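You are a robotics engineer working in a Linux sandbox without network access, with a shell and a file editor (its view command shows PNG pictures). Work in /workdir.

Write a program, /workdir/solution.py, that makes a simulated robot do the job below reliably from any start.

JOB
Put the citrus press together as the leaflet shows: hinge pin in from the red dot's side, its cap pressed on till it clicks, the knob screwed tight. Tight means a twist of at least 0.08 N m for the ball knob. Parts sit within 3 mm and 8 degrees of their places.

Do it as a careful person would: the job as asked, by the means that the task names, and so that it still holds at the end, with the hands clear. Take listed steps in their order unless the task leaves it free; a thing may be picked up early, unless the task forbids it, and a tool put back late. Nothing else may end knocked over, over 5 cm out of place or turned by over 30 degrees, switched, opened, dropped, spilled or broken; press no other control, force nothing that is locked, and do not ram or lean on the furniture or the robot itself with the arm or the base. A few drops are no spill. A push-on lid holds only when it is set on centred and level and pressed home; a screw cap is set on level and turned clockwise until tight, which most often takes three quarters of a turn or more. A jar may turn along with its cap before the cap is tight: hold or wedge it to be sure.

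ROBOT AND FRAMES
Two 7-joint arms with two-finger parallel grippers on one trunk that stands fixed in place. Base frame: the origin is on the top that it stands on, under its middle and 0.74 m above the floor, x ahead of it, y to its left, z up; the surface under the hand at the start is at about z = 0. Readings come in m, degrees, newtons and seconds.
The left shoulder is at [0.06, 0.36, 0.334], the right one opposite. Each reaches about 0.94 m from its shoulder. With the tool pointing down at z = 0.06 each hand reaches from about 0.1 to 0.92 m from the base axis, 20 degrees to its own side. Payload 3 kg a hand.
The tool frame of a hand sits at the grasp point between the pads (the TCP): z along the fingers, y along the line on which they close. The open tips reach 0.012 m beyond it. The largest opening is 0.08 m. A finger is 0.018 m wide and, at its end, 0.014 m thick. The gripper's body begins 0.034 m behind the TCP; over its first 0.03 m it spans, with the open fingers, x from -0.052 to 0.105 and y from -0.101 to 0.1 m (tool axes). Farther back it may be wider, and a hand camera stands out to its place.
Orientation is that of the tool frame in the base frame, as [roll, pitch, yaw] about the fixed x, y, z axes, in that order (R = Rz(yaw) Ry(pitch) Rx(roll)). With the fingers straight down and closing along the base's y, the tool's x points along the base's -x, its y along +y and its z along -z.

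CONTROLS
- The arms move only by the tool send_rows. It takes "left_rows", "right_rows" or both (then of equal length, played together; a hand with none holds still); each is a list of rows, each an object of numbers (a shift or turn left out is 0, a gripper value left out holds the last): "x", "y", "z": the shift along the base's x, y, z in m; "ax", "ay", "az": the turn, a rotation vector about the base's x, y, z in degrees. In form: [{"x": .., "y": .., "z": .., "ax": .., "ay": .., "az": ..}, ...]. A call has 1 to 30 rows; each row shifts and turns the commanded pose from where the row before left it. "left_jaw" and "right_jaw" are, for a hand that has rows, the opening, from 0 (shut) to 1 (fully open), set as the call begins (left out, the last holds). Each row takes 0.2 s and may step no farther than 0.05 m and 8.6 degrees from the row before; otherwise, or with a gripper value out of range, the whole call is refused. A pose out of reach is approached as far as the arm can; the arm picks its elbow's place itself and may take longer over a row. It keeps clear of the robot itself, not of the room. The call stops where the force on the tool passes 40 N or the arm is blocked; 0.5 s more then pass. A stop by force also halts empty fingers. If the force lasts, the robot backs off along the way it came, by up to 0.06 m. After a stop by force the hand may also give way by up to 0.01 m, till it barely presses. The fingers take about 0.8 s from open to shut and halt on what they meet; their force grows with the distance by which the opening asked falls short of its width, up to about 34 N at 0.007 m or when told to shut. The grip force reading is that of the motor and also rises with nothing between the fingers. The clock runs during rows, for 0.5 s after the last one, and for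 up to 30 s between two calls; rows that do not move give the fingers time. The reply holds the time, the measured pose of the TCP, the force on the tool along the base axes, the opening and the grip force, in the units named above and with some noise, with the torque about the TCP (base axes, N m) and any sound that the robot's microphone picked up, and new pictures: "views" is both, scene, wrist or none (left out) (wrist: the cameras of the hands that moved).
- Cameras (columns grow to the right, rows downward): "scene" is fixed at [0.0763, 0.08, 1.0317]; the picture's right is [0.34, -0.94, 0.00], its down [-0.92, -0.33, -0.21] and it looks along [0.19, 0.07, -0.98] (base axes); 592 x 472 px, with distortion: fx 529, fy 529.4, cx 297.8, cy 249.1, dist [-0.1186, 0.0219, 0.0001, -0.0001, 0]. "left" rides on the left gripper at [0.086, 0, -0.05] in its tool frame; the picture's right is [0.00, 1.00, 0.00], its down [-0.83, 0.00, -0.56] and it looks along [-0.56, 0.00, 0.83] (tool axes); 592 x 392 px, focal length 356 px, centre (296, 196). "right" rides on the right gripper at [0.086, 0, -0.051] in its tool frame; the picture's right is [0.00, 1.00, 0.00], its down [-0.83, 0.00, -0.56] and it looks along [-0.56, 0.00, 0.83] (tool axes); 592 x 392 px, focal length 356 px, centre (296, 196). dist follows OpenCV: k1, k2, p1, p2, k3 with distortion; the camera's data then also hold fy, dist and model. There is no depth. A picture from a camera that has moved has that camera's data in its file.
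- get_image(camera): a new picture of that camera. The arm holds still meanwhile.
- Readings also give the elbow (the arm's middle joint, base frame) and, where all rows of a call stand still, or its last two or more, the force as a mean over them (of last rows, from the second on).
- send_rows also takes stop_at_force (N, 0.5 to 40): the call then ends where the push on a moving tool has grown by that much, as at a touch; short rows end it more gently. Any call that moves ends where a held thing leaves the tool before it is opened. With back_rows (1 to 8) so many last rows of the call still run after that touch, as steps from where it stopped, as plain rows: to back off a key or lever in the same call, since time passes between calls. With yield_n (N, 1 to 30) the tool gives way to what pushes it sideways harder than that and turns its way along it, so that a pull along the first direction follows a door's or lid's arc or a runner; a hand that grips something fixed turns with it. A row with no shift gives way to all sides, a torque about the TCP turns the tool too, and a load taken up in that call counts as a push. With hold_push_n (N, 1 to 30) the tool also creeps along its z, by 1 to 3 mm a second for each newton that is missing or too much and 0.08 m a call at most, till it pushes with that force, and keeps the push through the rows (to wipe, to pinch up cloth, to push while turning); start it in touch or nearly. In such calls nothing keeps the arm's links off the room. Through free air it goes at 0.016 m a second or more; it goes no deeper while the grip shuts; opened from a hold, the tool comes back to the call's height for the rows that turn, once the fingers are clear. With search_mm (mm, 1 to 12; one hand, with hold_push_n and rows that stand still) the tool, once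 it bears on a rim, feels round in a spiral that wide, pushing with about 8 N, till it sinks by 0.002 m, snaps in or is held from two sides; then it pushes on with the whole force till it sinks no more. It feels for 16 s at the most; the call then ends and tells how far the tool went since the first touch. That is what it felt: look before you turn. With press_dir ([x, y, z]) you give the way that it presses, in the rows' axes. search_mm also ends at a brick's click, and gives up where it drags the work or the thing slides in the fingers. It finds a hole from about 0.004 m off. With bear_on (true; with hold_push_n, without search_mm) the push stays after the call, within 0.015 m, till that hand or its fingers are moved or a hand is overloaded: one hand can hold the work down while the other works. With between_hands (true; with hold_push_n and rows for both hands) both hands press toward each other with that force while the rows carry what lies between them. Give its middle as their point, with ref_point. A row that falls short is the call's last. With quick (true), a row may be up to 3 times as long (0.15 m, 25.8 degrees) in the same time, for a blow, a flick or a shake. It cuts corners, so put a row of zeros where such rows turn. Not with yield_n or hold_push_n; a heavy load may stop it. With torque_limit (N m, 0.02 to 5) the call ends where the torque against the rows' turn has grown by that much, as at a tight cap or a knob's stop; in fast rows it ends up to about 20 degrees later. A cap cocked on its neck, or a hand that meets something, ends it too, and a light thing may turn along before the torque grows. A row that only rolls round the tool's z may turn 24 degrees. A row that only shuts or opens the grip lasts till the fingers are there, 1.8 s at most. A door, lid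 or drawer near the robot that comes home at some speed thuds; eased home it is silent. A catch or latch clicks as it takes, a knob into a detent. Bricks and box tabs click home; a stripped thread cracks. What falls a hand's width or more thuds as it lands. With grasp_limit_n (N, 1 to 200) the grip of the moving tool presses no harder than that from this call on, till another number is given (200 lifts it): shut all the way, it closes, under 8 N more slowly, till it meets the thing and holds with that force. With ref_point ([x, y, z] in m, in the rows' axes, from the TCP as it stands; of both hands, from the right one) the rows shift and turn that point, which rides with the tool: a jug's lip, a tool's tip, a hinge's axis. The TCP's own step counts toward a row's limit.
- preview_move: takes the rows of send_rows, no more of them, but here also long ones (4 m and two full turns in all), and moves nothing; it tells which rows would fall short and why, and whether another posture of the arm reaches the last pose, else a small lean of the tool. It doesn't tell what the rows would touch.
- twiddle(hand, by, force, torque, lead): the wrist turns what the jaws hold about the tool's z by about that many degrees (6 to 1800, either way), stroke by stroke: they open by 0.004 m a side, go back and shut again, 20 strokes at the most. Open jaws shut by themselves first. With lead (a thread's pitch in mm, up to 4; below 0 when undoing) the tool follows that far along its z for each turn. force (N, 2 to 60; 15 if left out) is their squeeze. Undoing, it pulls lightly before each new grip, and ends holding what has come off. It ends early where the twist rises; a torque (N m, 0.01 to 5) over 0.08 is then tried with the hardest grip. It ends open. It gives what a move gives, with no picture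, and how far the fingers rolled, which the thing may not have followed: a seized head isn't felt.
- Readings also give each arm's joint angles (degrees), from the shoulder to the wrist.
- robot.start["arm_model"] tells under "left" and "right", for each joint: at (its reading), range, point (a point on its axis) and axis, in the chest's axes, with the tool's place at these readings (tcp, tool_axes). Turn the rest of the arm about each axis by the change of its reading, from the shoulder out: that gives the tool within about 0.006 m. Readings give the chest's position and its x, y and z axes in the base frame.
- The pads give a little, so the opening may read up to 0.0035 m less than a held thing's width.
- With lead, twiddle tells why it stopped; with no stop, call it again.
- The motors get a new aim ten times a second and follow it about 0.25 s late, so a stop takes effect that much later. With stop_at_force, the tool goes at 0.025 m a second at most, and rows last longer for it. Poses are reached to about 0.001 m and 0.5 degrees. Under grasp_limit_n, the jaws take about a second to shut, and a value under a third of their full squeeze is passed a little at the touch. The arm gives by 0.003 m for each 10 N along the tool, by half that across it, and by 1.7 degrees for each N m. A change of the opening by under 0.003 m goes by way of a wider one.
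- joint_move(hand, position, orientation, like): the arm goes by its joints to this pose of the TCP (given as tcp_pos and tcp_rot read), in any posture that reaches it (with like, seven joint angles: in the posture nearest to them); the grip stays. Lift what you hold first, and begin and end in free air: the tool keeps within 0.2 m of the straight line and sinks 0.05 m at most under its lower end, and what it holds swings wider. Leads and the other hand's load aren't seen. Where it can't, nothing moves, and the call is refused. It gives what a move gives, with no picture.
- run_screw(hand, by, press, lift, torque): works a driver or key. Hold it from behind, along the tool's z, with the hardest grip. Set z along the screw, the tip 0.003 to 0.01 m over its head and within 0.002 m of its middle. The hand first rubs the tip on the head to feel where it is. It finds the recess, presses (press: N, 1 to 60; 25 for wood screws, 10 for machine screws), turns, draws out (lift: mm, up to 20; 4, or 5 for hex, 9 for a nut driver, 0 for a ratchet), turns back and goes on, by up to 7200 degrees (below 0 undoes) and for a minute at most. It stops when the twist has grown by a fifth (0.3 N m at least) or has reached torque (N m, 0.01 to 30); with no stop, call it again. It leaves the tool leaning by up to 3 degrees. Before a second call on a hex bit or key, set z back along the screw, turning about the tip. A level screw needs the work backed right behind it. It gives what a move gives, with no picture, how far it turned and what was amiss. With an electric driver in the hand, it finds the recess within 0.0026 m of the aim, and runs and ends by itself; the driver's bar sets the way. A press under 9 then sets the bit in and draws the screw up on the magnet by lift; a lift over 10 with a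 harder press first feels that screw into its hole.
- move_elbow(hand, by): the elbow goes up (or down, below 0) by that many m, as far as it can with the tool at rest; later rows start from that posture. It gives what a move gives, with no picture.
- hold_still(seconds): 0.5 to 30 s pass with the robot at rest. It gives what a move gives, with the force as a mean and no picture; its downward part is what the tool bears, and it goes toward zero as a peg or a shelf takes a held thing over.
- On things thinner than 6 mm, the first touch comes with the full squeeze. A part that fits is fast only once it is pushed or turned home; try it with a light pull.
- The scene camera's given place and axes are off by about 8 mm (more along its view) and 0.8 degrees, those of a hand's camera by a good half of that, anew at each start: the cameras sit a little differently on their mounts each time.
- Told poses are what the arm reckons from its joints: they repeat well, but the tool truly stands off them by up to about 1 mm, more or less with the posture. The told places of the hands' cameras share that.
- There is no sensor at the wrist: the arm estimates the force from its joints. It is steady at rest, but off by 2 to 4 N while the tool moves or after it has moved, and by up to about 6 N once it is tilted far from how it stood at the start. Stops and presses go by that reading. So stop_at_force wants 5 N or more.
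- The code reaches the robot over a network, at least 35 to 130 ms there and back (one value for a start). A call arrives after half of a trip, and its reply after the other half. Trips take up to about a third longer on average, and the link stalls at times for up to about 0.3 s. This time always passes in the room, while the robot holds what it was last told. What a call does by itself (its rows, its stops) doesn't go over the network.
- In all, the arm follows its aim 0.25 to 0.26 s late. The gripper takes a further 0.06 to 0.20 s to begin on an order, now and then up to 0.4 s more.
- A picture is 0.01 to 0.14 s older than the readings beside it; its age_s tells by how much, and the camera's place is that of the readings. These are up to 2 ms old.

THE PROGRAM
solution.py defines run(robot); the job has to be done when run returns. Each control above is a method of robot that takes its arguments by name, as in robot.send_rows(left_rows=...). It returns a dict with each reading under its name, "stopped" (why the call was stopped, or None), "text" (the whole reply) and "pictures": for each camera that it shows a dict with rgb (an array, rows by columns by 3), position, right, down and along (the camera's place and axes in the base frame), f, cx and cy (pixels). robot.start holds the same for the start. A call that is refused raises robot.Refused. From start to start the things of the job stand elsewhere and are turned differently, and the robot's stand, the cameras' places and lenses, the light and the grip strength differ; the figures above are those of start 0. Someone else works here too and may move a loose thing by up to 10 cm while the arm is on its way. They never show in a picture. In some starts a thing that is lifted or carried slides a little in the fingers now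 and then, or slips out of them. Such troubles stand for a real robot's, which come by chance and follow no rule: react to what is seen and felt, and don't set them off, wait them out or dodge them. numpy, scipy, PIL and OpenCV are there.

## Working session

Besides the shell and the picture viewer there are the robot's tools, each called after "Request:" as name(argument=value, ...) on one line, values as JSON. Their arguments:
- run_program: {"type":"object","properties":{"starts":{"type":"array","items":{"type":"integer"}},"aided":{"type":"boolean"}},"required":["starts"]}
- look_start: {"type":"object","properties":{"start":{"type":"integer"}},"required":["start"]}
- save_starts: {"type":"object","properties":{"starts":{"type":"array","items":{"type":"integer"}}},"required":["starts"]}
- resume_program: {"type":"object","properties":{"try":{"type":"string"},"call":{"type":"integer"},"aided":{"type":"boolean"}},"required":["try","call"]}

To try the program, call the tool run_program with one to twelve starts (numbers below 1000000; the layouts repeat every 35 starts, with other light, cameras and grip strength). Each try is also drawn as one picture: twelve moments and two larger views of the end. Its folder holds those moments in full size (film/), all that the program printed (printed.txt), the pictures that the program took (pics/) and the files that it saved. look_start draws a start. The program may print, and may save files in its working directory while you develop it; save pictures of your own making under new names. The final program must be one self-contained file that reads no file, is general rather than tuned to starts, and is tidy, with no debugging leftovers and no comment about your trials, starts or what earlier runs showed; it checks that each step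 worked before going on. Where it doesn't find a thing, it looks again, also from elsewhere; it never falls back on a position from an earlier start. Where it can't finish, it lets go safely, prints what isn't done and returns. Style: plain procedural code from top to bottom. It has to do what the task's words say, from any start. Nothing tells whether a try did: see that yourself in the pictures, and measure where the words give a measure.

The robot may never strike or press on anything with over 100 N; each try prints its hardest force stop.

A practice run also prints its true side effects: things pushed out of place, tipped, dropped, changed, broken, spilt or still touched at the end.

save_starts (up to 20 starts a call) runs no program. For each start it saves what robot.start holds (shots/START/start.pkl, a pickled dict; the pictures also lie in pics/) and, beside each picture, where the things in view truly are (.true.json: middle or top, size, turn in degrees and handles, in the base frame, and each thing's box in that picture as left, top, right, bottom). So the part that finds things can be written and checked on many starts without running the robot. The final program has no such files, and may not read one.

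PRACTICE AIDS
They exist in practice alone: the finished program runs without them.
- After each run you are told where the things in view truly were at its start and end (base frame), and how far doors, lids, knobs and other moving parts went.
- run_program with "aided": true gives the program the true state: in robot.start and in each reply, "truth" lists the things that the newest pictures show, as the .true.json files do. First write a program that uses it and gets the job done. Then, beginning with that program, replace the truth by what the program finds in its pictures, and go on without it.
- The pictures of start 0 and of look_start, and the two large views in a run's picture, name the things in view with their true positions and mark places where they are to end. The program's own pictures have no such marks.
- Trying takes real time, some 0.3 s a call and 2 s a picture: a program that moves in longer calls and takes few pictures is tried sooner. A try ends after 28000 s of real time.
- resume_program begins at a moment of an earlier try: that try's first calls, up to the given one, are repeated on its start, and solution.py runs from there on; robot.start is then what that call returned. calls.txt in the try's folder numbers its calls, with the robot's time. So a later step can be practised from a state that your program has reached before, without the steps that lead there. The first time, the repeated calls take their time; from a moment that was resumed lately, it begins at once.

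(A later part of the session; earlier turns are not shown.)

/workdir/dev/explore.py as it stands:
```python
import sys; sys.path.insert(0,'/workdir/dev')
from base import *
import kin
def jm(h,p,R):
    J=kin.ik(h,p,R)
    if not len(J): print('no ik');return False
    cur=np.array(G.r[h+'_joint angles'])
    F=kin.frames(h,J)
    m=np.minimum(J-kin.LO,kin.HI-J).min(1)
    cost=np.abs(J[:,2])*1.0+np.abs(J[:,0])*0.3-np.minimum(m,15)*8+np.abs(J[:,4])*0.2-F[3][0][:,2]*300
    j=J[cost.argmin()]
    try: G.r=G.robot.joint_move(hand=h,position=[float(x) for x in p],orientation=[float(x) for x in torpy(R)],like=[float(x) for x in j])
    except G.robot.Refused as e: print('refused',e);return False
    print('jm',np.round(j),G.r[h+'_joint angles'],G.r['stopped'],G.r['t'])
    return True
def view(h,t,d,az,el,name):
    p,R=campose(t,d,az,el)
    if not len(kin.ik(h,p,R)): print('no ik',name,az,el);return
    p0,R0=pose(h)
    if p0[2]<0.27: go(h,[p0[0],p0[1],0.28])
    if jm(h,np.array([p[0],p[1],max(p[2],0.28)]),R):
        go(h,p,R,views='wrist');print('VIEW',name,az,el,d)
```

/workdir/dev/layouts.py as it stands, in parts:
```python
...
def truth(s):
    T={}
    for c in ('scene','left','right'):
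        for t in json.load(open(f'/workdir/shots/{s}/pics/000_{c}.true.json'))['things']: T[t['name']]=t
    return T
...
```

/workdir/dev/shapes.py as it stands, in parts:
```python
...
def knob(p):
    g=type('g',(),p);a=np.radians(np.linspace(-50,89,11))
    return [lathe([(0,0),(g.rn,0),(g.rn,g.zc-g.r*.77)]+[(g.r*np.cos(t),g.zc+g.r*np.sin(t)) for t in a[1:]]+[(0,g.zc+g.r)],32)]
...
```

```bash
mkdir -p /workdir/dev/src && cd /workdir/dev/src && cat > a_head.py <<'E'
"""Puts the citrus press together: cup, funnel, reamer, lever, hinge pin, pin cap, ball knob.

Lengths are in mm and angles in degrees; a pose is a 4 x 4 matrix. The stand's frame has x toward
the red dot, y toward the column and z up.
"""
import cv2
import numpy as np
from scipy.spatial.transform import Rotation

job = {}


class Trouble(Exception):
    """A step did not go as it should."""


# ---------------------------------------------------------------- poses

def pose(position=(0, 0, 0), axes=np.eye(3)):
    T = np.eye(4)
    T[:3, :3], T[:3, 3] = axes, position
    return T


def shift(x=0, y=0, z=0):
    return pose((x, y, z))


def spin(x=0, y=0, z=0):
    return pose(axes=Rotation.from_rotvec([x, y, z], degrees=True).as_matrix())


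def flat(x, y, yaw=0, z=0):
    return shift(x, y, z) @ spin(z=yaw)


def inv(T):
    return pose(-T[:3, 3] @ T[:3, :3], T[:3, :3].T)


def apply(T, points):
    return np.asarray(points, float) @ T[:3, :3].T + T[:3, 3]


def yaw_of(T):
    return np.degrees(np.arctan2(T[1, 0], T[0, 0]))


def lean_of(T):
    return np.degrees(np.arccos(np.clip(T[2, 2], -1, 1)))


def difference(A, B):
    """Shift and rotation vector, in the outer frame, that lead from A to B."""
    return B[:3, 3] - A[:3, 3], Rotation.from_matrix(B[:3, :3] @ A[:3, :3].T).as_rotvec(degrees=True)


def apart(A, B):
    return [np.linalg.norm(v) for v in difference(A, B)]


def between(A, B, share):
    step, turn = difference(A, B)
    return pose(A[:3, 3] + share * step, spin(*share * turn)[:3, :3] @ A[:3, :3])


def tool(position, heading=0, tilt=0):
    """Fingers down, camera toward the heading; a tilt leans the hand away from the camera's side."""
    return pose(position) @ spin(z=heading) @ spin(y=-tilt) @ spin(x=180)

E
cat > b_shapes.py <<'E'

# ---------------------------------------------------------------- shapes of the parts, for the cameras

ALONG_X = (2, 0, 1)
ALONG_Y = (1, 2, 0)


def skin(rings):
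    rings = np.array(rings, float)
    m, n = rings.shape[:2]
    a, b = [g.ravel() for g in np.meshgrid(np.arange(m - 1) * n, np.arange(n), indexing="ij")]
    c = (b + 1) % n
    faces = [np.column_stack([a + b, a + c, a + n + c]), np.column_stack([a + b, a + n + c, a + n + b])]
    return rings.reshape(-1, 3), np.vstack(faces)


def lathe(profile, sides=48, at=(0, 0, 0), axes=(0, 1, 2)):
    t = np.arange(sides) * 2 * np.pi / sides
    circle = np.column_stack([np.cos(t), np.sin(t)])
    points, faces = skin([level(circle * max(r, 0.01), z) for r, z in profile])
    return points[:, axes] + at, faces


def level(polygon, z):
    return np.column_stack([polygon, np.full(len(polygon), z)])


def prism(polygon, low, high, axes=(0, 1, 2)):
    polygon = np.array(polygon, float)
    core = polygon * 0.001 + polygon.mean(0) * 0.999
    points, faces = skin([level(core, low), level(polygon, low), level(polygon, high), level(core, high)])
    return points[:, axes], faces


def block(x0, x1, y0, y1, z0, z1):
    return prism([(x0, y0), (x1, y0), (x1, y1), (x0, y1)], z0, z1)


def rounded(x0, x1, y0, y1, radii):
    corners = []
    for i, (x, y, sx, sy) in enumerate([(x1, y1, 1, 1), (x0, y1, -1, 1), (x0, y0, -1, -1), (x1, y0, 1, -1)]):
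        r = radii[i]
        t = (i + np.linspace(0, 1, 6 if r else 1)) * np.pi / 2
        corners.append(np.column_stack([x + r * (np.cos(t) - sx), y + r * (np.sin(t) - sy)]))
    return np.vstack(corners)


def mesh(*pieces):
    """Joins pieces, and lists the edges that can show in a picture with the two faces at each."""
    points = np.vstack([p for p, _ in pieces])
    firsts = np.cumsum([0] + [len(p) for p, _ in pieces])
    faces = np.vstack([f + first for (_, f), first in zip(pieces, firsts)])
    normals = np.cross(points[faces[:, 1]] - points[faces[:, 0]], points[faces[:, 2]] - points[faces[:, 0]])
    normals /= np.linalg.norm(normals, axis=1, keepdims=True) + 1e-30
    edges = np.sort(np.vstack([faces[:, [0, 1]], faces[:, [1, 2]], faces[:, [2, 0]]]), 1)
    order = np.lexsort(edges.T)
    edges, owner = edges[order], order % len(faces)
    k = np.flatnonzero((edges[1:] == edges[:-1]).all(1))
    edges, sides = edges[k], np.column_stack([owner[k], owner[k + 1]])
    bend = (normals[sides[:, 0]] * normals[sides[:, 1]]).sum(1)
    keep = (bend < 0.9999) & (np.linalg.norm(points[edges[:, 0]] - points[edges[:, 1]], axis=1) > 0.2)
    return dict(points=points, faces=faces, normals=normals, edges=edges[keep], sides=sides[keep],
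                crease=bend[keep] < 0.8)


RING_Y, HINGE_Y, HINGE_Z, CHEEK_X = -16, 51.6, 149, 16.5
EYE_Y, EYE_Z, DOME_Y, STUD_Y = 88.2, 43, 20.6, -83.2
CHEEK = rounded(39.8, 63.5, 142, 159.6, [9, 7, 0, 0])
BALL = [(13.6 * np.cos(t), 15.9 + 13.6 * np.sin(t)) for t in np.radians(np.linspace(-34, 90, 11))]
PAD = rounded(-5.6, 12, -8.8, 8.8, [3.5, 0, 0, 3.5])
MESH = {
    "stand": mesh(prism(rounded(-54.8, 54.8, -75.7, 75.7, [26] * 4), 3, 10.5),
                  block(-15.9, 15.9, 40.2, 63.2, 10.5, 142),
                  prism(CHEEK, 8.5, CHEEK_X, ALONG_X), prism(CHEEK, -CHEEK_X, -8.5, ALONG_X),
                  lathe([(32.8, 91.7), (39.7, 91.7), (39.7, 99.5), (33.2, 99.5), (32.8, 91.71)], at=(0, RING_Y, 0)),
                  block(-11, 11, 23, 40.2, 88, 98.7)),
    "cup": mesh(lathe([(0, 0), (26.5, 0), (28.2, 61.5), (25.1, 61.5), (23.5, 3), (0, 3)])),
    "funnel": mesh(lathe([(12.8, 0), (14, 0), (31.8, 9.8), (31.8, 18), (38, 18), (38, 32), (35.2, 32), (35.2, 21),
                          (29, 21), (29, 12.2), (12.81, 0.5), (12.8, 0.01)]),
                   block(37.5, 63.8, -6.9, 6.9, 22, 30.8)),
    "reamer": mesh(lathe([(0, 0), (34.6, 0), (34.6, 2.8), (20, 2.8), (20, 10), (18.8, 17), (15.1, 24), (9.2, 30),
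                          (3.7, 34), (0, 36)])),
    "lever": mesh(block(-7.8, 7.8, -94.3, 83, 36.7, 48.8),
                  lathe([(0, -8), (6.4, -8), (6.4, 8), (0, 8)], 24, (0, EYE_Y, EYE_Z), ALONG_X),
                  lathe([(0, 0), (28.4, 0), (28.4, 14), (25.5, 23), (21, 30), (14.5, 36.7)], at=(0, DOME_Y, 0)),
                  lathe([(2.7, 48.8), (2.7, 61.7), (0, 61.7)], 16, (0, STUD_Y, 0))),
    "pin": mesh(lathe([(0, -27), (2, -27), (3, -25), (3, 15), (8, 15), (8, 26.8), (0, 26.8)], 32, axes=ALONG_X)),
    "cap": mesh(lathe([(0, -6.7), (7.8, -6.7), (7.8, 6.7), (3.6, 6.7), (3.6, -2), (0, -2)], 32, axes=ALONG_X)),
    "knob": mesh(lathe([(0, 0), (9.3, 0), (9.3, 5.8)] + BALL, 32)),
    "rest": mesh(block(-55, 55, -25, 25, 0, 7.2)),
    "pad": mesh(prism(PAD, 0, 9, ALONG_Y)),
}
PLACE = {
    "cup": flat(0, RING_Y, 0, 10.7),
    "funnel": flat(0, RING_Y, 180, 81.5),
    "reamer": flat(0, RING_Y, 0, 102.5),
    "lever": shift(0, HINGE_Y - EYE_Y, HINGE_Z - EYE_Z),
    "pin": shift(CHEEK_X - 15, HINGE_Y, HINGE_Z),
    "cap": shift(-CHEEK_X - 7, HINGE_Y, HINGE_Z),
    "knob": shift(0, HINGE_Y - EYE_Y + STUD_Y, HINGE_Z + 6),
}

E
cat > c_kin.py <<'E'

# ---------------------------------------------------------------- the arms

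SIDE = {"left": 1, "right": -1}
OTHER = {"left": "right", "right": "left"}
LINKS = [(0, 333, 0), (0, 0, -90), (0, 316, 90), (82.5, 0, 90), (-82.5, 384, -90), (0, 0, 90), (88, 0, 90)]
WRIST_TO_TCP = 207
LOW = np.array([-164, -99, -164, 6, -164, -33, -209.0])
HIGH = np.array([164, 99, 164, 174, 164, 179, 119.0])
# Balls that cover an arm: joint frame, middle in that frame, radius.
ARM_BALLS = [(1, (0, 0, 55), 68), (1, (0, 0, -55), 68), (2, (0, 0, -210), 62), (2, (0, 0, -140), 60),
             (2, (0, 0, -70), 62), (3, (0, 0, 55), 62), (3, (0, 0, -55), 62), (3, (-60, 70, 0), 58),
             (4, (0, 0, -270), 60), (4, (0, 10, -210), 58), (4, (0, 70, -140), 42), (4, (0, 85, -70), 42),
             (4, (0, 75, 0), 52), (5, (0, 0, 0), 56), (5, (45, 0, 0), 48), (6, (0, 0, -35), 50), (6, (0, 0, 20), 48)]
BALL_RADII = np.array([r for _, _, r in ARM_BALLS])


def turns(axis, angles):
    """Rotation matrices about the axis with that number; the angles are in radians."""
    i, j = (axis + 1) % 3, (axis + 2) % 3
    M = np.zeros(np.shape(angles) + (3, 3))
    M[..., axis, axis] = 1
    M[..., i, i] = M[..., j, j] = np.cos(angles)
    M[..., j, i] = np.sin(angles)
    M[..., i, j] = -M[..., j, i]
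    return M


def joint_frames(hand, joints):
    """Origins and axes of the seven joints and of the tool, for each row of joint readings."""
    joints, s = np.atleast_2d(joints), -SIDE[hand]
    q = np.radians(joints * [s, 1, s, -1, s, -1, s] + [0, 0, 0, 0, 0, 180, 180])
    axes, origin, frames = np.tile(np.eye(3), (len(q), 1, 1)), np.array([60, -360 * s, 1.0]), []
    for i, (a, d, twist) in enumerate(LINKS):
        origin = origin + a * axes[:, :, 0]
        axes = axes @ turns(0, np.radians(twist))
        origin = origin + d * axes[:, :, 2]
        axes = axes @ turns(2, q[:, i])
        frames.append((origin, axes))
    return frames + [(origin + WRIST_TO_TCP * axes[:, :, 2], axes)]


def tool_poses(hand, joints):
    return [pose(p, axes) for p, axes in zip(*joint_frames(hand, joints)[-1])]


def arm_balls(hand, joints):
    frames = joint_frames(hand, joints)
    return np.stack([frames[i][0] + frames[i][1] @ np.array(p, float) for i, p, _ in ARM_BALLS], 1)


def postures(hand, T):
    """All joint readings that reach a tool pose, with the last joint in steps of 3 degrees."""
    s, last = -SIDE[hand], np.arange(-207, 118, 3.0)
    R6 = T[:3, :3] @ turns(2, -np.radians(s * last + 180)) @ turns(0, -np.pi / 2)
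    reach = np.array([60, -360 * s, 334]) - (T[:3, 3] - WRIST_TO_TCP * T[:3, 2] - 88 * R6[:, :, 0])
    upper, lower = np.hypot(82.5, 316), np.hypot(82.5, 384)
    bend = ((reach ** 2).sum(1) - upper ** 2 - lower ** 2) / (2 * upper * lower)
    q4 = -np.arccos(np.clip(bend, -1, 1)) - np.arctan2(82.5, 316) - np.arctan2(82.5, 384)
    v4 = np.array([82.5, -384, 0]) + turns(2, -q4) @ np.array([-82.5, -316, 0])
    v6 = np.einsum("nji,nj->ni", R6, reach)
    swing = v4[:, 1] / np.hypot(v6[:, 0], v6[:, 1])
    possible, found = (abs(bend) < 1) & (abs(swing) < 1), []
    for wrist in (1, -1):
        q6 = np.arctan2(v6[:, 0], v6[:, 1]) + wrist * np.arccos(np.clip(swing, -1, 1))
        w = np.einsum("nij,nj->ni", turns(2, q6), v6)
        q5 = np.arctan2(v4[:, 0], v4[:, 2]) - np.arctan2(w[:, 0], w[:, 2])
        R3 = R6 @ turns(2, -q6) @ turns(1, -q5) @ turns(2, -q4) @ turns(0, -np.pi / 2)
        for e in (1, -1):
            q1, q3 = np.arctan2(e * R3[:, 1, 2], e * R3[:, 0, 2]), np.arctan2(e * R3[:, 2, 1], -e * R3[:, 2, 0])
            q2 = e * np.arccos(np.clip(R3[:, 2, 2], -1, 1))
            joints = (np.degrees(np.column_stack([s * q1, q2, s * q3, -q4, s * q5, np.pi - q6])) + 180) % 360 - 180
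            joints = np.column_stack([joints, last])
            found.append(joints[possible & (joint_margin(joints) > 2)])
    return np.vstack(found)


def joint_margin(joints):
    return np.minimum(np.minimum(joints - LOW, HIGH - joints).min(-1), joints[..., 3] - 36)

E
cat > d_plan.py <<'E'

# ---------------------------------------------------------------- room for the hand and the arm

def box(x0, x1, y0, y1, z0, z1):
    return (shift((x0 + x1) / 2, (y0 + y1) / 2, (z0 + z1) / 2),
            np.array([x1 - x0, y1 - y0, z1 - z0]) / 2, None)


def tube(x, y, inner, outer, z0, z1):
    return shift(x, y, (z0 + z1) / 2), np.array([outer, outer, (z1 - z0) / 2]), inner


def placed(T, solids):
    return [(T @ middle, half, inner) for middle, half, inner in solids]


LEAFLET_SLOPE, LEAFLET_LENGTH = 60, 305
HULL = {
    "stand": [box(-55, 55, -76, 76, 0, 11), box(-17, 17, 39, 64, 0, 160), tube(0, RING_Y, 32, 40, 91, 100),
              box(-11, 11, 22, 40, 88, 99)],
    "cup": [tube(0, 0, 0, 28, 0, 62)],
    "funnel": [tube(0, 0, 0, 38, 0, 32), box(36, 64, -7, 7, 22, 31)],
    "reamer": [tube(0, 0, 0, 35, 0, 3), tube(0, 0, 0, 20, 0, 24), tube(0, 0, 0, 12, 0, 36)],
    "lever": [box(-8, 8, -95, 95, 36, 50), tube(0, DOME_Y, 0, 28, 0, 30), tube(0, STUD_Y, 0, 3, 40, 62)],
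    "pin": [box(-27, 15, -3, 3, -3, 3), box(15, 27, -8, 8, -8, 8)],
    "cap": [box(-7, 7, -8, 8, -8, 8)],
    "knob": [tube(0, 0, 0, 14, 0, 30)],
    "rest": [box(-55, 55, -25, 25, 0, 7)],
}
TABLE = box(-400, 900, -1200, 1200, -400, 0)
FIXTURES = [box(-200, 100, -60, 60, 0, 170), box(-400, 45, -40, 40, 0, 900)]


def arm_foot(hand):
    y = 360 * SIDE[hand]
    return [tube(60, y, 0, 72, 0, 330), box(-100, 60, y - 98, y + 98, 0, 120), tube(60, y, 0, 98, 0, 25)]


def leaflet_hull(T):
    """The leaflet's frame lies in the middle of its lower edge; the room to its right is kept clear too."""
    board = placed(spin(y=-LEAFLET_SLOPE), [box(0, LEAFLET_LENGTH, -900, 212, -70, 2)])
    return placed(T, board + [box(230, 400, -1200, 1200, 0, 1200), box(100, 230, -900, 212, 0, 150)])


def obstacles(hand, without=()):
    solids = [TABLE] + FIXTURES + arm_foot(OTHER[hand]) + leaflet_hull(job["at"]["leaflet"]) + job["clutter"]
    for name, T in job["at"].items():
        if name in HULL and name not in without:
            solids += placed(T, HULL[name])
    return solids


def clearance(points, solids, enough=60):
    """Distance of each point from the nearest solid, as far as it is under `enough`."""
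    flat_points = points.reshape(-1, 3)
    least = np.full(len(flat_points), float(enough))
    low, high = flat_points.min(0) - enough, flat_points.max(0) + enough
    for T, half, inner in solids:
        span = abs(T[:3, :3]) @ half
        if (T[:3, 3] + span < low).any() or (T[:3, 3] - span > high).any():
            continue
        x, y, z = abs((flat_points - T[:3, 3]) @ T[:3, :3]).T
        if inner is None:
            a, b = x - half[0], y - half[1]
        else:
            r = np.hypot(x, y)
            a, b = r - half[0], inner - r if inner else -1 - r
        c = z - half[2]
        outside = np.sqrt(np.maximum(a, 0) ** 2 + np.maximum(b, 0) ** 2 + np.maximum(c, 0) ** 2)
        least = np.minimum(least, np.where(outside > 0, outside, -1))
    return least.reshape(points.shape[:-1])


def cloud(solids, spacing=9):
    """Points on the outside of solids."""
    points = []
    for T, half, inner in solids:
        grid = np.stack(np.meshgrid(*[np.linspace(-1, 1, int(2 * h / spacing) + 2) for h in half]), -1).reshape(-1, 3)
        grid = grid[abs(grid).max(1) == 1]
        if inner is not None:
            grid[:, :2] *= (abs(grid[:, :2]).max(1) / (np.hypot(grid[:, 0], grid[:, 1]) + 1e-9))[:, None]
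        points.append(apply(T, grid * half))
    return np.vstack(points)


FINGER = cloud([box(-9, 9, 0, 14, -6, 12), box(-10, 10, 7, 22, -20, -6), box(-10, 10, 12, 27, -34, -20)], 7)
GRIPPER = np.vstack([
    cloud([box(-20, 20, -102, 102, -103, -34), box(-53, -20, -18, 18, -80, -39)], 11),
    cloud(placed(shift(92, 0, -64) @ spin(y=-34), [box(-14, 14, -14, 14, -14, 14)])
          + placed(shift(30, 0, -95) @ spin(y=-24), [box(0, 55, -4, 4, -4, 4)]), 11),
    cloud([tube(0, 0, 0, 45, -165, -105), box(-8, 8, -104, -45, -126, -103)]
          + placed(spin(z=135), [box(40, 88, -22, 22, -146, -108)]), 20)])


def hand_points(gap):
    finger = FINGER + [0, gap / 2, 0]
    return np.vstack([finger, finger * [1, -1, 1], GRIPPER])


def room_along(path, points, solids, enough=30):
    poses = path[:1]
    for A, B in zip(path, path[1:]):
        n = int(max(apart(A, B)[0] / 20, apart(A, B)[1] / 8)) + 1
        poses += [between(A, B, (i + 1) / n) for i in range(n)]
    return clearance(np.stack([apply(T, points) for T in poses]), solids, enough).min()


def arm_room(hand, joints, solids):
    """How far each posture keeps the arm from the solids, from its own foot and from itself."""
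    balls = arm_balls(hand, joints)
    room = (clearance(balls[:, 2:], solids, 130) - BALL_RADII[2:]).min(1)
    room = np.minimum(room, (clearance(balls[:, 10:], arm_foot(hand), 130) - BALL_RADII[10:]).min(1))
    folded = np.linalg.norm(balls[:, 11:, None] - balls[:, None, :3], axis=3) - BALL_RADII[11:, None] - BALL_RADII[:3]
    return np.minimum(room, folded.min((1, 2)) + 15)


def squeeze_cost(room, least, ample):
    """Nothing for ample room, more and more toward the least room that will do, endless under it."""
    return np.where(room < least, np.inf, np.maximum((ample - room) / (ample - least), 0) ** 2)


def posture_cost(hand, joints, solids):
    elbow_height = joint_frames(hand, joints)[3][0][:, 2]
    return (4 * squeeze_cost(joint_margin(joints), 4, 20) + 3 * squeeze_cost(arm_room(hand, joints, solids), 8, 50)
            + (660 - elbow_height) / 250 + (joints[:, 2] / 130) ** 2 + (joints[:, 4] / 150) ** 2)


def follow(hand, path, solids):
    """Cost of the arm's best way along tool poses, and its posture at the first of them."""
    first = joints = postures(hand, path[0])
    cost = posture_cost(hand, joints, solids) if len(joints) else []
    for T in path[1:]:
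        options = postures(hand, T)
        if not len(options) or not len(joints):
            return np.inf, None
        nearest = options[((joints[:, None] - options) ** 2).sum(2).argmin(1)]
        jump, joints = abs(nearest - joints).max(1), nearest
        cost = np.maximum(cost, posture_cost(hand, joints, solids) + 3 * squeeze_cost(60 - jump, 15, 35))
    return (cost.min(), first[cost.argmin()]) if len(first) else (np.inf, None)


def choose(hand, options, gap, without, bound=np.inf):
    """The cheapest option. Each has a `path` of tool poses and a `cost`, and may name a `load` of points."""
    solids, points, best = obstacles(hand, without), hand_points(gap), None
    for option in sorted(options, key=lambda o: o["cost"]):
        cost, path = option["cost"], option["path"]
        if cost >= bound:
            break
        cost += 4 * squeeze_cost(room_along(path, points, solids), 2, 16)
        if cost < bound and "load" in option:
            cost += 2 * squeeze_cost(room_along(path, option["load"], obstacles(hand, without + ["stand"])), 3, 16)
        if cost < bound:
            cost += 3 * squeeze_cost(room_along(path, points, arm_foot(hand), 50), 12, 40)
        if cost < bound:
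            arm_cost, joints = follow(hand, path, solids)
            if cost + arm_cost < bound:
                bound = cost + arm_cost
                best = dict(option, cost=bound, joints=joints, hand=hand)
    return best

E
cd .. && cat > build.py <<'E'
import glob,sys
src='\n'.join(open(f).read().rstrip('\n')+'\n' for f in sorted(glob.glob('/workdir/dev/src/*.py')))
open('/workdir/dev/sol.py','w').write(src)
if len(sys.argv)>1:
    extra='' if sys.argv[1]=='final' else '\n\n'+open(sys.argv[1]).read()
    open('/workdir/solution.py','w').write(src+extra)
E
cat > offline.py <<'E'
from sol import *
import layouts
NAME={'green press stand':'stand','juice cup':'cup','juice funnel':'funnel','reamer cone':'reamer','press lever':'lever','hinge pin':'pin','pin cap':'cap','ball knob':'knob','pin rest':'rest','citrus press leaflet':'leaflet'}
def from_truth(things):
    at={};T={NAME[t['name']]:t for t in things if t['name'] in NAME}
    for n,t in T.items():
        x,y,z=np.array(t['centre'])*1e3;yaw=t['yaw']
        if n=='funnel': at[n]=flat(x,y,yaw)@shift(-13)
        elif n=='pin': at[n]=flat(x,y,yaw-11,z)
        elif n=='cap': at[n]=flat(x,y,yaw-157,z)
        elif n=='leaflet': at[n]=flat(x,y,yaw+90)@shift(-96.5)
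        else: at[n]=flat(x,y,yaw)
    if 'rest' not in at and 'pin' in at: at['rest']=at['pin']@shift(-17.6,0,-20)
    return at
def setup(s):
    job.clear();job['at']=from_truth(layouts.truth(s).values());job['clutter']=[]
    if 'reamer' not in job['at']: job['at']['reamer']=flat(420,280)
E
cat > t_cup.py <<'E'
from offline import *
import time
for s in layouts.STARTS:
    setup(s);t0=time.time();S=job['at']['stand'];out=[]
    for tilt,d,z in((55,8,36),(60,8,33),(65,7,33),(70,6,35)):
        G=tool((-d,0,z),0,tilt);best=None
        for hand in SIDE:
            opts=[]
            for az in range(-100,101,10):   # where the hand stands, from the front
                home=S@PLACE['cup']@spin(z=90+az)
                opts.append(dict(cost=0,az=az,path=[shift(z=80)@home@shift(-75)@G,home@shift(-75,0,9)@G,home@shift(-30,0,7)@G,home@shift(0,0,1)@G]))
            b=choose(hand,opts,66,['cup'])
            if b and(best is None or b['cost']<best['cost']): best=b
        pk=None
        for hand in SIDE:
            opts=[dict(cost=0,az=az,path=[T@shift(z=-55),T]) for az in range(0,360,15) for T in [job['at']['cup']@spin(z=az)@G]]
            b=choose(hand,opts,76,['cup'])
            if b and(pk is None or b['cost']<pk['cost']): pk=b
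        out.append('%d: %s pick %s'%(tilt,'%s %4d %4.1f'%(best['hand'][0],best['az'],best['cost']) if best else '     -     ','%s %4.1f'%(pk['hand'][0],pk['cost']) if pk else '  -   '))
    print('%2d'%s,' | '.join(out),'%.1fs'%(time.time()-t0))
E
python3 build.py; python3 - <<'E'
from offline import *
for tilt in (45,50,55,60,65,70,75):
  best=(-9,)
  for d in (5,6,7,8,9):
    for z in range(26,50):
        G=tool((-d,0,z),0,tilt);P=apply(G,GRIPPER)
        a=clearance(P,HULL['cup']).min();b=clearance(apply(PLACE['cup']@spin(z=90),P),HULL['stand']).min();c=P[:,2].min()
        m=min(a+2,b,c)
        if m>best[0] and d<=8: best=(m,d,z,a,b,c)
  print(tilt,np.round(best,1))
E
OMP_NUM_THREADS=1 python3 t_cup.py
```

```text
45 [ 0.8  6.  45.   7.5  0.8 35.1]
50 [ 2.1  8.  26.   0.1  4.2 10.5]
55 [ 4.2  8.  29.   2.6  4.2  8. ]
60 [ 5.8  8.  33.   4.9  5.8  6.6]
65 [ 5.6  5.  38.   4.   5.6  6.4]
70 [ 5.3  8.  42.   9.   5.3  5.5]
75 [ 1.8  5.  49.   9.4  2.6  1.8]
 0 55:      -      pick l  0.9 | 60:      -      pick l  2.3 | 65:      -      pick   -    | 70:      -      pick   -    1.6s
 1 55:      -      pick   -    | 60: l   30  3.5 pick   -    | 65: l   80  4.4 pick   -    | 70:      -      pick   -    2.1s
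 2 55:      -      pick   -    | 60: l  -70  2.7 pick l  4.0 | 65: l  -70  4.4 pick   -    | 70:      -      pick   -    1.9s
 3 55:      -      pick l  4.4 | 60: l  -70  2.8 pick l  4.8 | 65: l  -80  4.3 pick   -    | 70:      -      pick   -    1.7s
 4 55:      -      pick l  0.6 | 60: l  -70  2.8 pick l  2.5 | 65: l  -80  4.3 pick   -    | 70:      -      pick   -    2.2s
 5 55:      -      pick   -    | 60: l  -30  2.7 pick   -    | 65: l  -40  4.4 pick   -    | 70:      -      pick   -    1.6s
 6 55:      -      pick   -    | 60: l   80  4.3 pick   -    | 65: l   80  4.4 pick   -    | 70:      -      pick   -    1.2s
 7 55:      -      pick l  4.6 | 60: l   60  2.9 pick   -    | 65: l   60  4.6 pick   -    | 70:      -      pick   -    1.8s
 8 55:      -      pick r  4.8 | 60: l   70  3.0 pick   -    | 65: l   70  4.6 pick   -    | 70:      -      pick   -    1.7s
 9 55:      -      pick l  0.8 | 60: l   60  2.9 pick l  2.2 | 65: l   80  4.4 pick   -    | 70:      -      pick   -    1.9s
10 55:      -      pick l  4.7 | 60: l    0  4.5 pick   -    | 65: l    0  4.9 pick   -    | 70:      -      pick   -    1.6s
11 55:      -      pick   -    | 60: l  -70  2.8 pick   -    | 65: l  -80  4.3 pick   -    | 70:      -      pick   -    1.6s
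12 55:      -      pick l  0.3 | 60: l  -40  2.8 pick l  2.1 | 65: l  -50  4.9 pick   -    | 70:      -      pick   -    1.6s
14 55:      -      pick l  3.2 | 60: l   70  2.8 pick l  4.7 | 65: l   80  4.3 pick   -    | 70:      -      pick   -    1.8s
15 55:      -      pick r  1.2 | 60:      -      pick r  3.6 | 65:      -      pick   -    | 70:      -      pick   -    1.5s
16 55:      -      pick l  1.7 | 60: l   70  3.0 pick l  6.6 | 65: l   70  4.6 pick   -    | 70:      -      pick   -    2.0s
17 55:      -      pick l  0.4 | 60: l   50  2.8 pick l  2.2 | 65: l   40  4.5 pick   -    | 70:      -      pick   -    2.3s
18 55:      -      pick l  3.6 | 60: l  -10  3.2 pick l  7.6 | 65: l  -10  4.7 pick   -    | 70:      -      pick   -    1.7s
19 55:      -      pick l  2.7 | 60: l   70  2.8 pick r  5.5 | 65: l   80  4.3 pick   -    | 70:      -      pick   -    2.1s
20 55:      -      pick l  0.5 | 60: l   60  2.9 pick l  2.1 | 65: l   80  4.5 pick   -    | 70:      -      pick   -    2.2s
21 55:      -      pick l  0.3 | 60: l  -40  2.9 pick l  2.2 | 65: l  -40  4.6 pick   -    | 70:      -      pick   -    2.8s
22 55:      -      pick l  1.9 | 60: l   70  2.9 pick l  4.1 | 65: l   70  4.5 pick   -    | 70:      -      pick   -    2.8s
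23 55:      -      pick   -    | 60: l  -70  3.2 pick   -    | 65: l  -80  4.5 pick   -    | 70:      -      pick   -    1.4s
24 55:      -      pick l  0.3 | 60: l  -40  3.2 pick l  2.1 | 65: l  -50  4.8 pick   -    | 70:      -      pick   -    1.5s
25 55:      -      pick l  0.4 | 60: l  -10  2.9 pick l  2.1 | 65: l    0  2.9 pick   -    | 70:      -      pick   -    2.1s
26 55:      -      pick l  1.0 | 60: l   50  4.1 pick l  2.2 | 65: l   80  4.4 pick   -    | 70:      -      pick   -    2.7s
27 55:      -      pick l  0.3 | 60: r   40  3.9 pick l  2.1 | 65: l   80  4.3 pick   -    | 70:      -      pick   -    2.9s
28 55:      -      pick l  0.4 | 60: l  -30  2.9 pick l  2.2 | 65: l  -30  4.5 pick   -    | 70:      -      pick   -    1.7s
29 55:      -      pick l  1.3 | 60: l  -70  3.0 pick l  3.0 | 65: l  -80  4.5 pick   -    | 70:      -      pick   -    1.2s
30 55:      -      pick l  0.3 | 60: l  -80  4.5 pick l  2.2 | 65: l  -80  4.6 pick   -    | 70:      -      pick   -    1.4s
31 55:      -      pick r  4.0 | 60: l   40  2.9 pick r  4.1 | 65: l   80  4.5 pick   -    | 70:      -      pick   -    1.6s
32 55:      -      pick l  0.3 | 60:      -      pick l  2.1 | 65:      -      pick   -    | 70:      -      pick   -    1.0s
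33 55:      -      pick l  0.3 | 60: r   40  4.0 pick l  2.1 | 65: l   80  4.3 pick   -    | 70:      -      pick   -    2.1s
34 55:      -      pick l  0.5 | 60: l  -30  2.9 pick l  2.3 | 65: l  -30  4.5 pick   -    | 70:      -      pick   -    1.8s
```

```bash
cd /workdir && ls -la . dev dev/src && wc -l dev/*.py dev/src/*.py && cat dev/build.py && cat dev/src/a_head.py
```

```text
.:
total 32
drwxr-xr-x  7 agent agent 4096 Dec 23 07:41 .
drwxr-xr-x 22 root  root  4096 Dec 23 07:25 ..
drwxr-xr-x  4 agent agent 4096 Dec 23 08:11 dev
drwxr-xr-x  2 agent agent 4096 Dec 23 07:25 pics
drwxr-xr-x  7 agent agent 4096 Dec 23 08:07 runs
drwxr-xr-x 36 agent agent 4096 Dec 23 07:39 shots
-rw-r--r--  1 agent agent 1826 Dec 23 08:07 solution.py
drwxr-xr-x  3 agent agent 4096 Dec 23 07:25 start0

dev:
total 3452
drwxr-xr-x 4 agent agent    4096 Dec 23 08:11 .
drwxr-xr-x 7 agent agent    4096 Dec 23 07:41 ..
-rw-r--r-- 1 agent agent    9644 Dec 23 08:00 X1.pkl
drwxr-xr-x 2 agent agent    4096 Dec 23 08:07 __pycache__
-rw-r--r-- 1 agent agent    1821 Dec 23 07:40 base.py
-rw-r--r-- 1 agent agent     307 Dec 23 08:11 build.py
-rw-r--r-- 1 agent agent    3738 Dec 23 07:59 bundle.py
-rw-r--r-- 1 agent agent     977 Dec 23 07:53 explore.py
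-rw-r--r-- 1 agent agent    1137 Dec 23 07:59 fit0.py
-rw-r--r-- 1 agent agent     987 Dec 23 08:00 fit1.py
-rw-r--r-- 1 agent agent    2415 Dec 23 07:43 kin.py
-rw-r--r-- 1 agent agent    1242 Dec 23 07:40 layouts.py
-rw-r--r-- 1 agent agent  843811 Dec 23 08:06 m1.png
-rw-r--r-- 1 agent agent 2560860 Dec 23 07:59 m2.png
-rw-r--r-- 1 agent agent     772 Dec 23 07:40 montage.py
-rw-r--r-- 1 agent agent     939 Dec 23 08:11 offline.py
-rw-r--r-- 1 agent agent    3535 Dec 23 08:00 shapes.py
-rw-r--r-- 1 agent agent   18110 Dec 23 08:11 sol.py
drwxr-xr-x 2 agent agent    4096 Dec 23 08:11 src
-rw-r--r-- 1 agent agent    1183 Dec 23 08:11 t_cup.py
-rw-r--r-- 1 agent agent     855 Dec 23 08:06 t_fing.py
-rw-r--r-- 1 agent agent    1060 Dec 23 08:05 t_hand.py
-rw-r--r-- 1 agent agent    1639 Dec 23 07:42 t_kin.py
-rw-r--r-- 1 agent agent     624 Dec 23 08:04 t_reach.py
-rw-r--r-- 1 agent agent    5577 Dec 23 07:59 vis.py

dev/src:
total 32
drwxr-xr-x 2 agent agent 4096 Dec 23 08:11 .
drwxr-xr-x 4 agent agent 4096 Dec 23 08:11 ..
-rw-r--r-- 1 agent agent 1762 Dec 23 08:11 a_head.py
-rw-r--r-- 1 agent agent 5050 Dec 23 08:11 b_shapes.py
-rw-r--r-- 1 agent agent 4010 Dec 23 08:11 c_kin.py
-rw-r--r-- 1 agent agent 7289 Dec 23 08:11 d_plan.py
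   36 dev/base.py
    6 dev/build.py
   57 dev/bundle.py
   22 dev/explore.py
   13 dev/fit0.py
   12 dev/fit1.py
   42 dev/kin.py
   19 dev/layouts.py
   15 dev/montage.py
   17 dev/offline.py
   53 dev/shapes.py
  411 dev/sol.py
   20 dev/t_cup.py
   13 dev/t_fing.py
   16 dev/t_hand.py
   28 dev/t_kin.py
   15 dev/t_reach.py
   83 dev/vis.py
   70 dev/src/a_head.py
  102 dev/src/b_shapes.py
   80 dev/src/c_kin.py
  160 dev/src/d_plan.py
 1290 total
import glob,sys
src='\n'.join(open(f).read().rstrip('\n')+'\n' for f in sorted(glob.glob('/workdir/dev/src/*.py')))
open('/workdir/dev/sol.py','w').write(src)
if len(sys.argv)>1:
    extra='' if sys.argv[1]=='final' else '\n\n'+open(sys.argv[1]).read()
    open('/workdir/solution.py','w').write(src+extra)
"""Puts the citrus press together: cup, funnel, reamer, lever, hinge pin, pin cap, ball knob.

Lengths are in mm and angles in degrees; a pose is a 4 x 4 matrix. The stand's frame has x toward
the red dot, y toward the column and z up.
"""
import cv2
import numpy as np
from scipy.spatial.transform import Rotation

job = {}


class Trouble(Exception):
    """A step did not go as it should."""


# ---------------------------------------------------------------- poses

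def pose(position=(0, 0, 0), axes=np.eye(3)):
    T = np.eye(4)
    T[:3, :3], T[:3, 3] = axes, position
    return T


def shift(x=0, y=0, z=0):
    return pose((x, y, z))


def spin(x=0, y=0, z=0):
    return pose(axes=Rotation.from_rotvec([x, y, z], degrees=True).as_matrix())


def flat(x, y, yaw=0, z=0):
    return shift(x, y, z) @ spin(z=yaw)


def inv(T):
    return pose(-T[:3, 3] @ T[:3, :3], T[:3, :3].T)


def apply(T, points):
    return np.asarray(points, float) @ T[:3, :3].T + T[:3, 3]


def yaw_of(T):
    return np.degrees(np.arctan2(T[1, 0], T[0, 0]))


def lean_of(T):
    return np.degrees(np.arccos(np.clip(T[2, 2], -1, 1)))


def difference(A, B):
    """Shift and rotation vector, in the outer frame, that lead from A to B."""
    return B[:3, 3] - A[:3, 3], Rotation.from_matrix(B[:3, :3] @ A[:3, :3].T).as_rotvec(degrees=True)


def apart(A, B):
    return [np.linalg.norm(v) for v in difference(A, B)]


def between(A, B, share):
    step, turn = difference(A, B)
    return pose(A[:3, 3] + share * step, spin(*share * turn)[:3, :3] @ A[:3, :3])


def tool(position, heading=0, tilt=0):
    """Fingers down, camera toward the heading; a tilt leans the hand away from the camera's side."""
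    return pose(position) @ spin(z=heading) @ spin(y=-tilt) @ spin(x=180)
```

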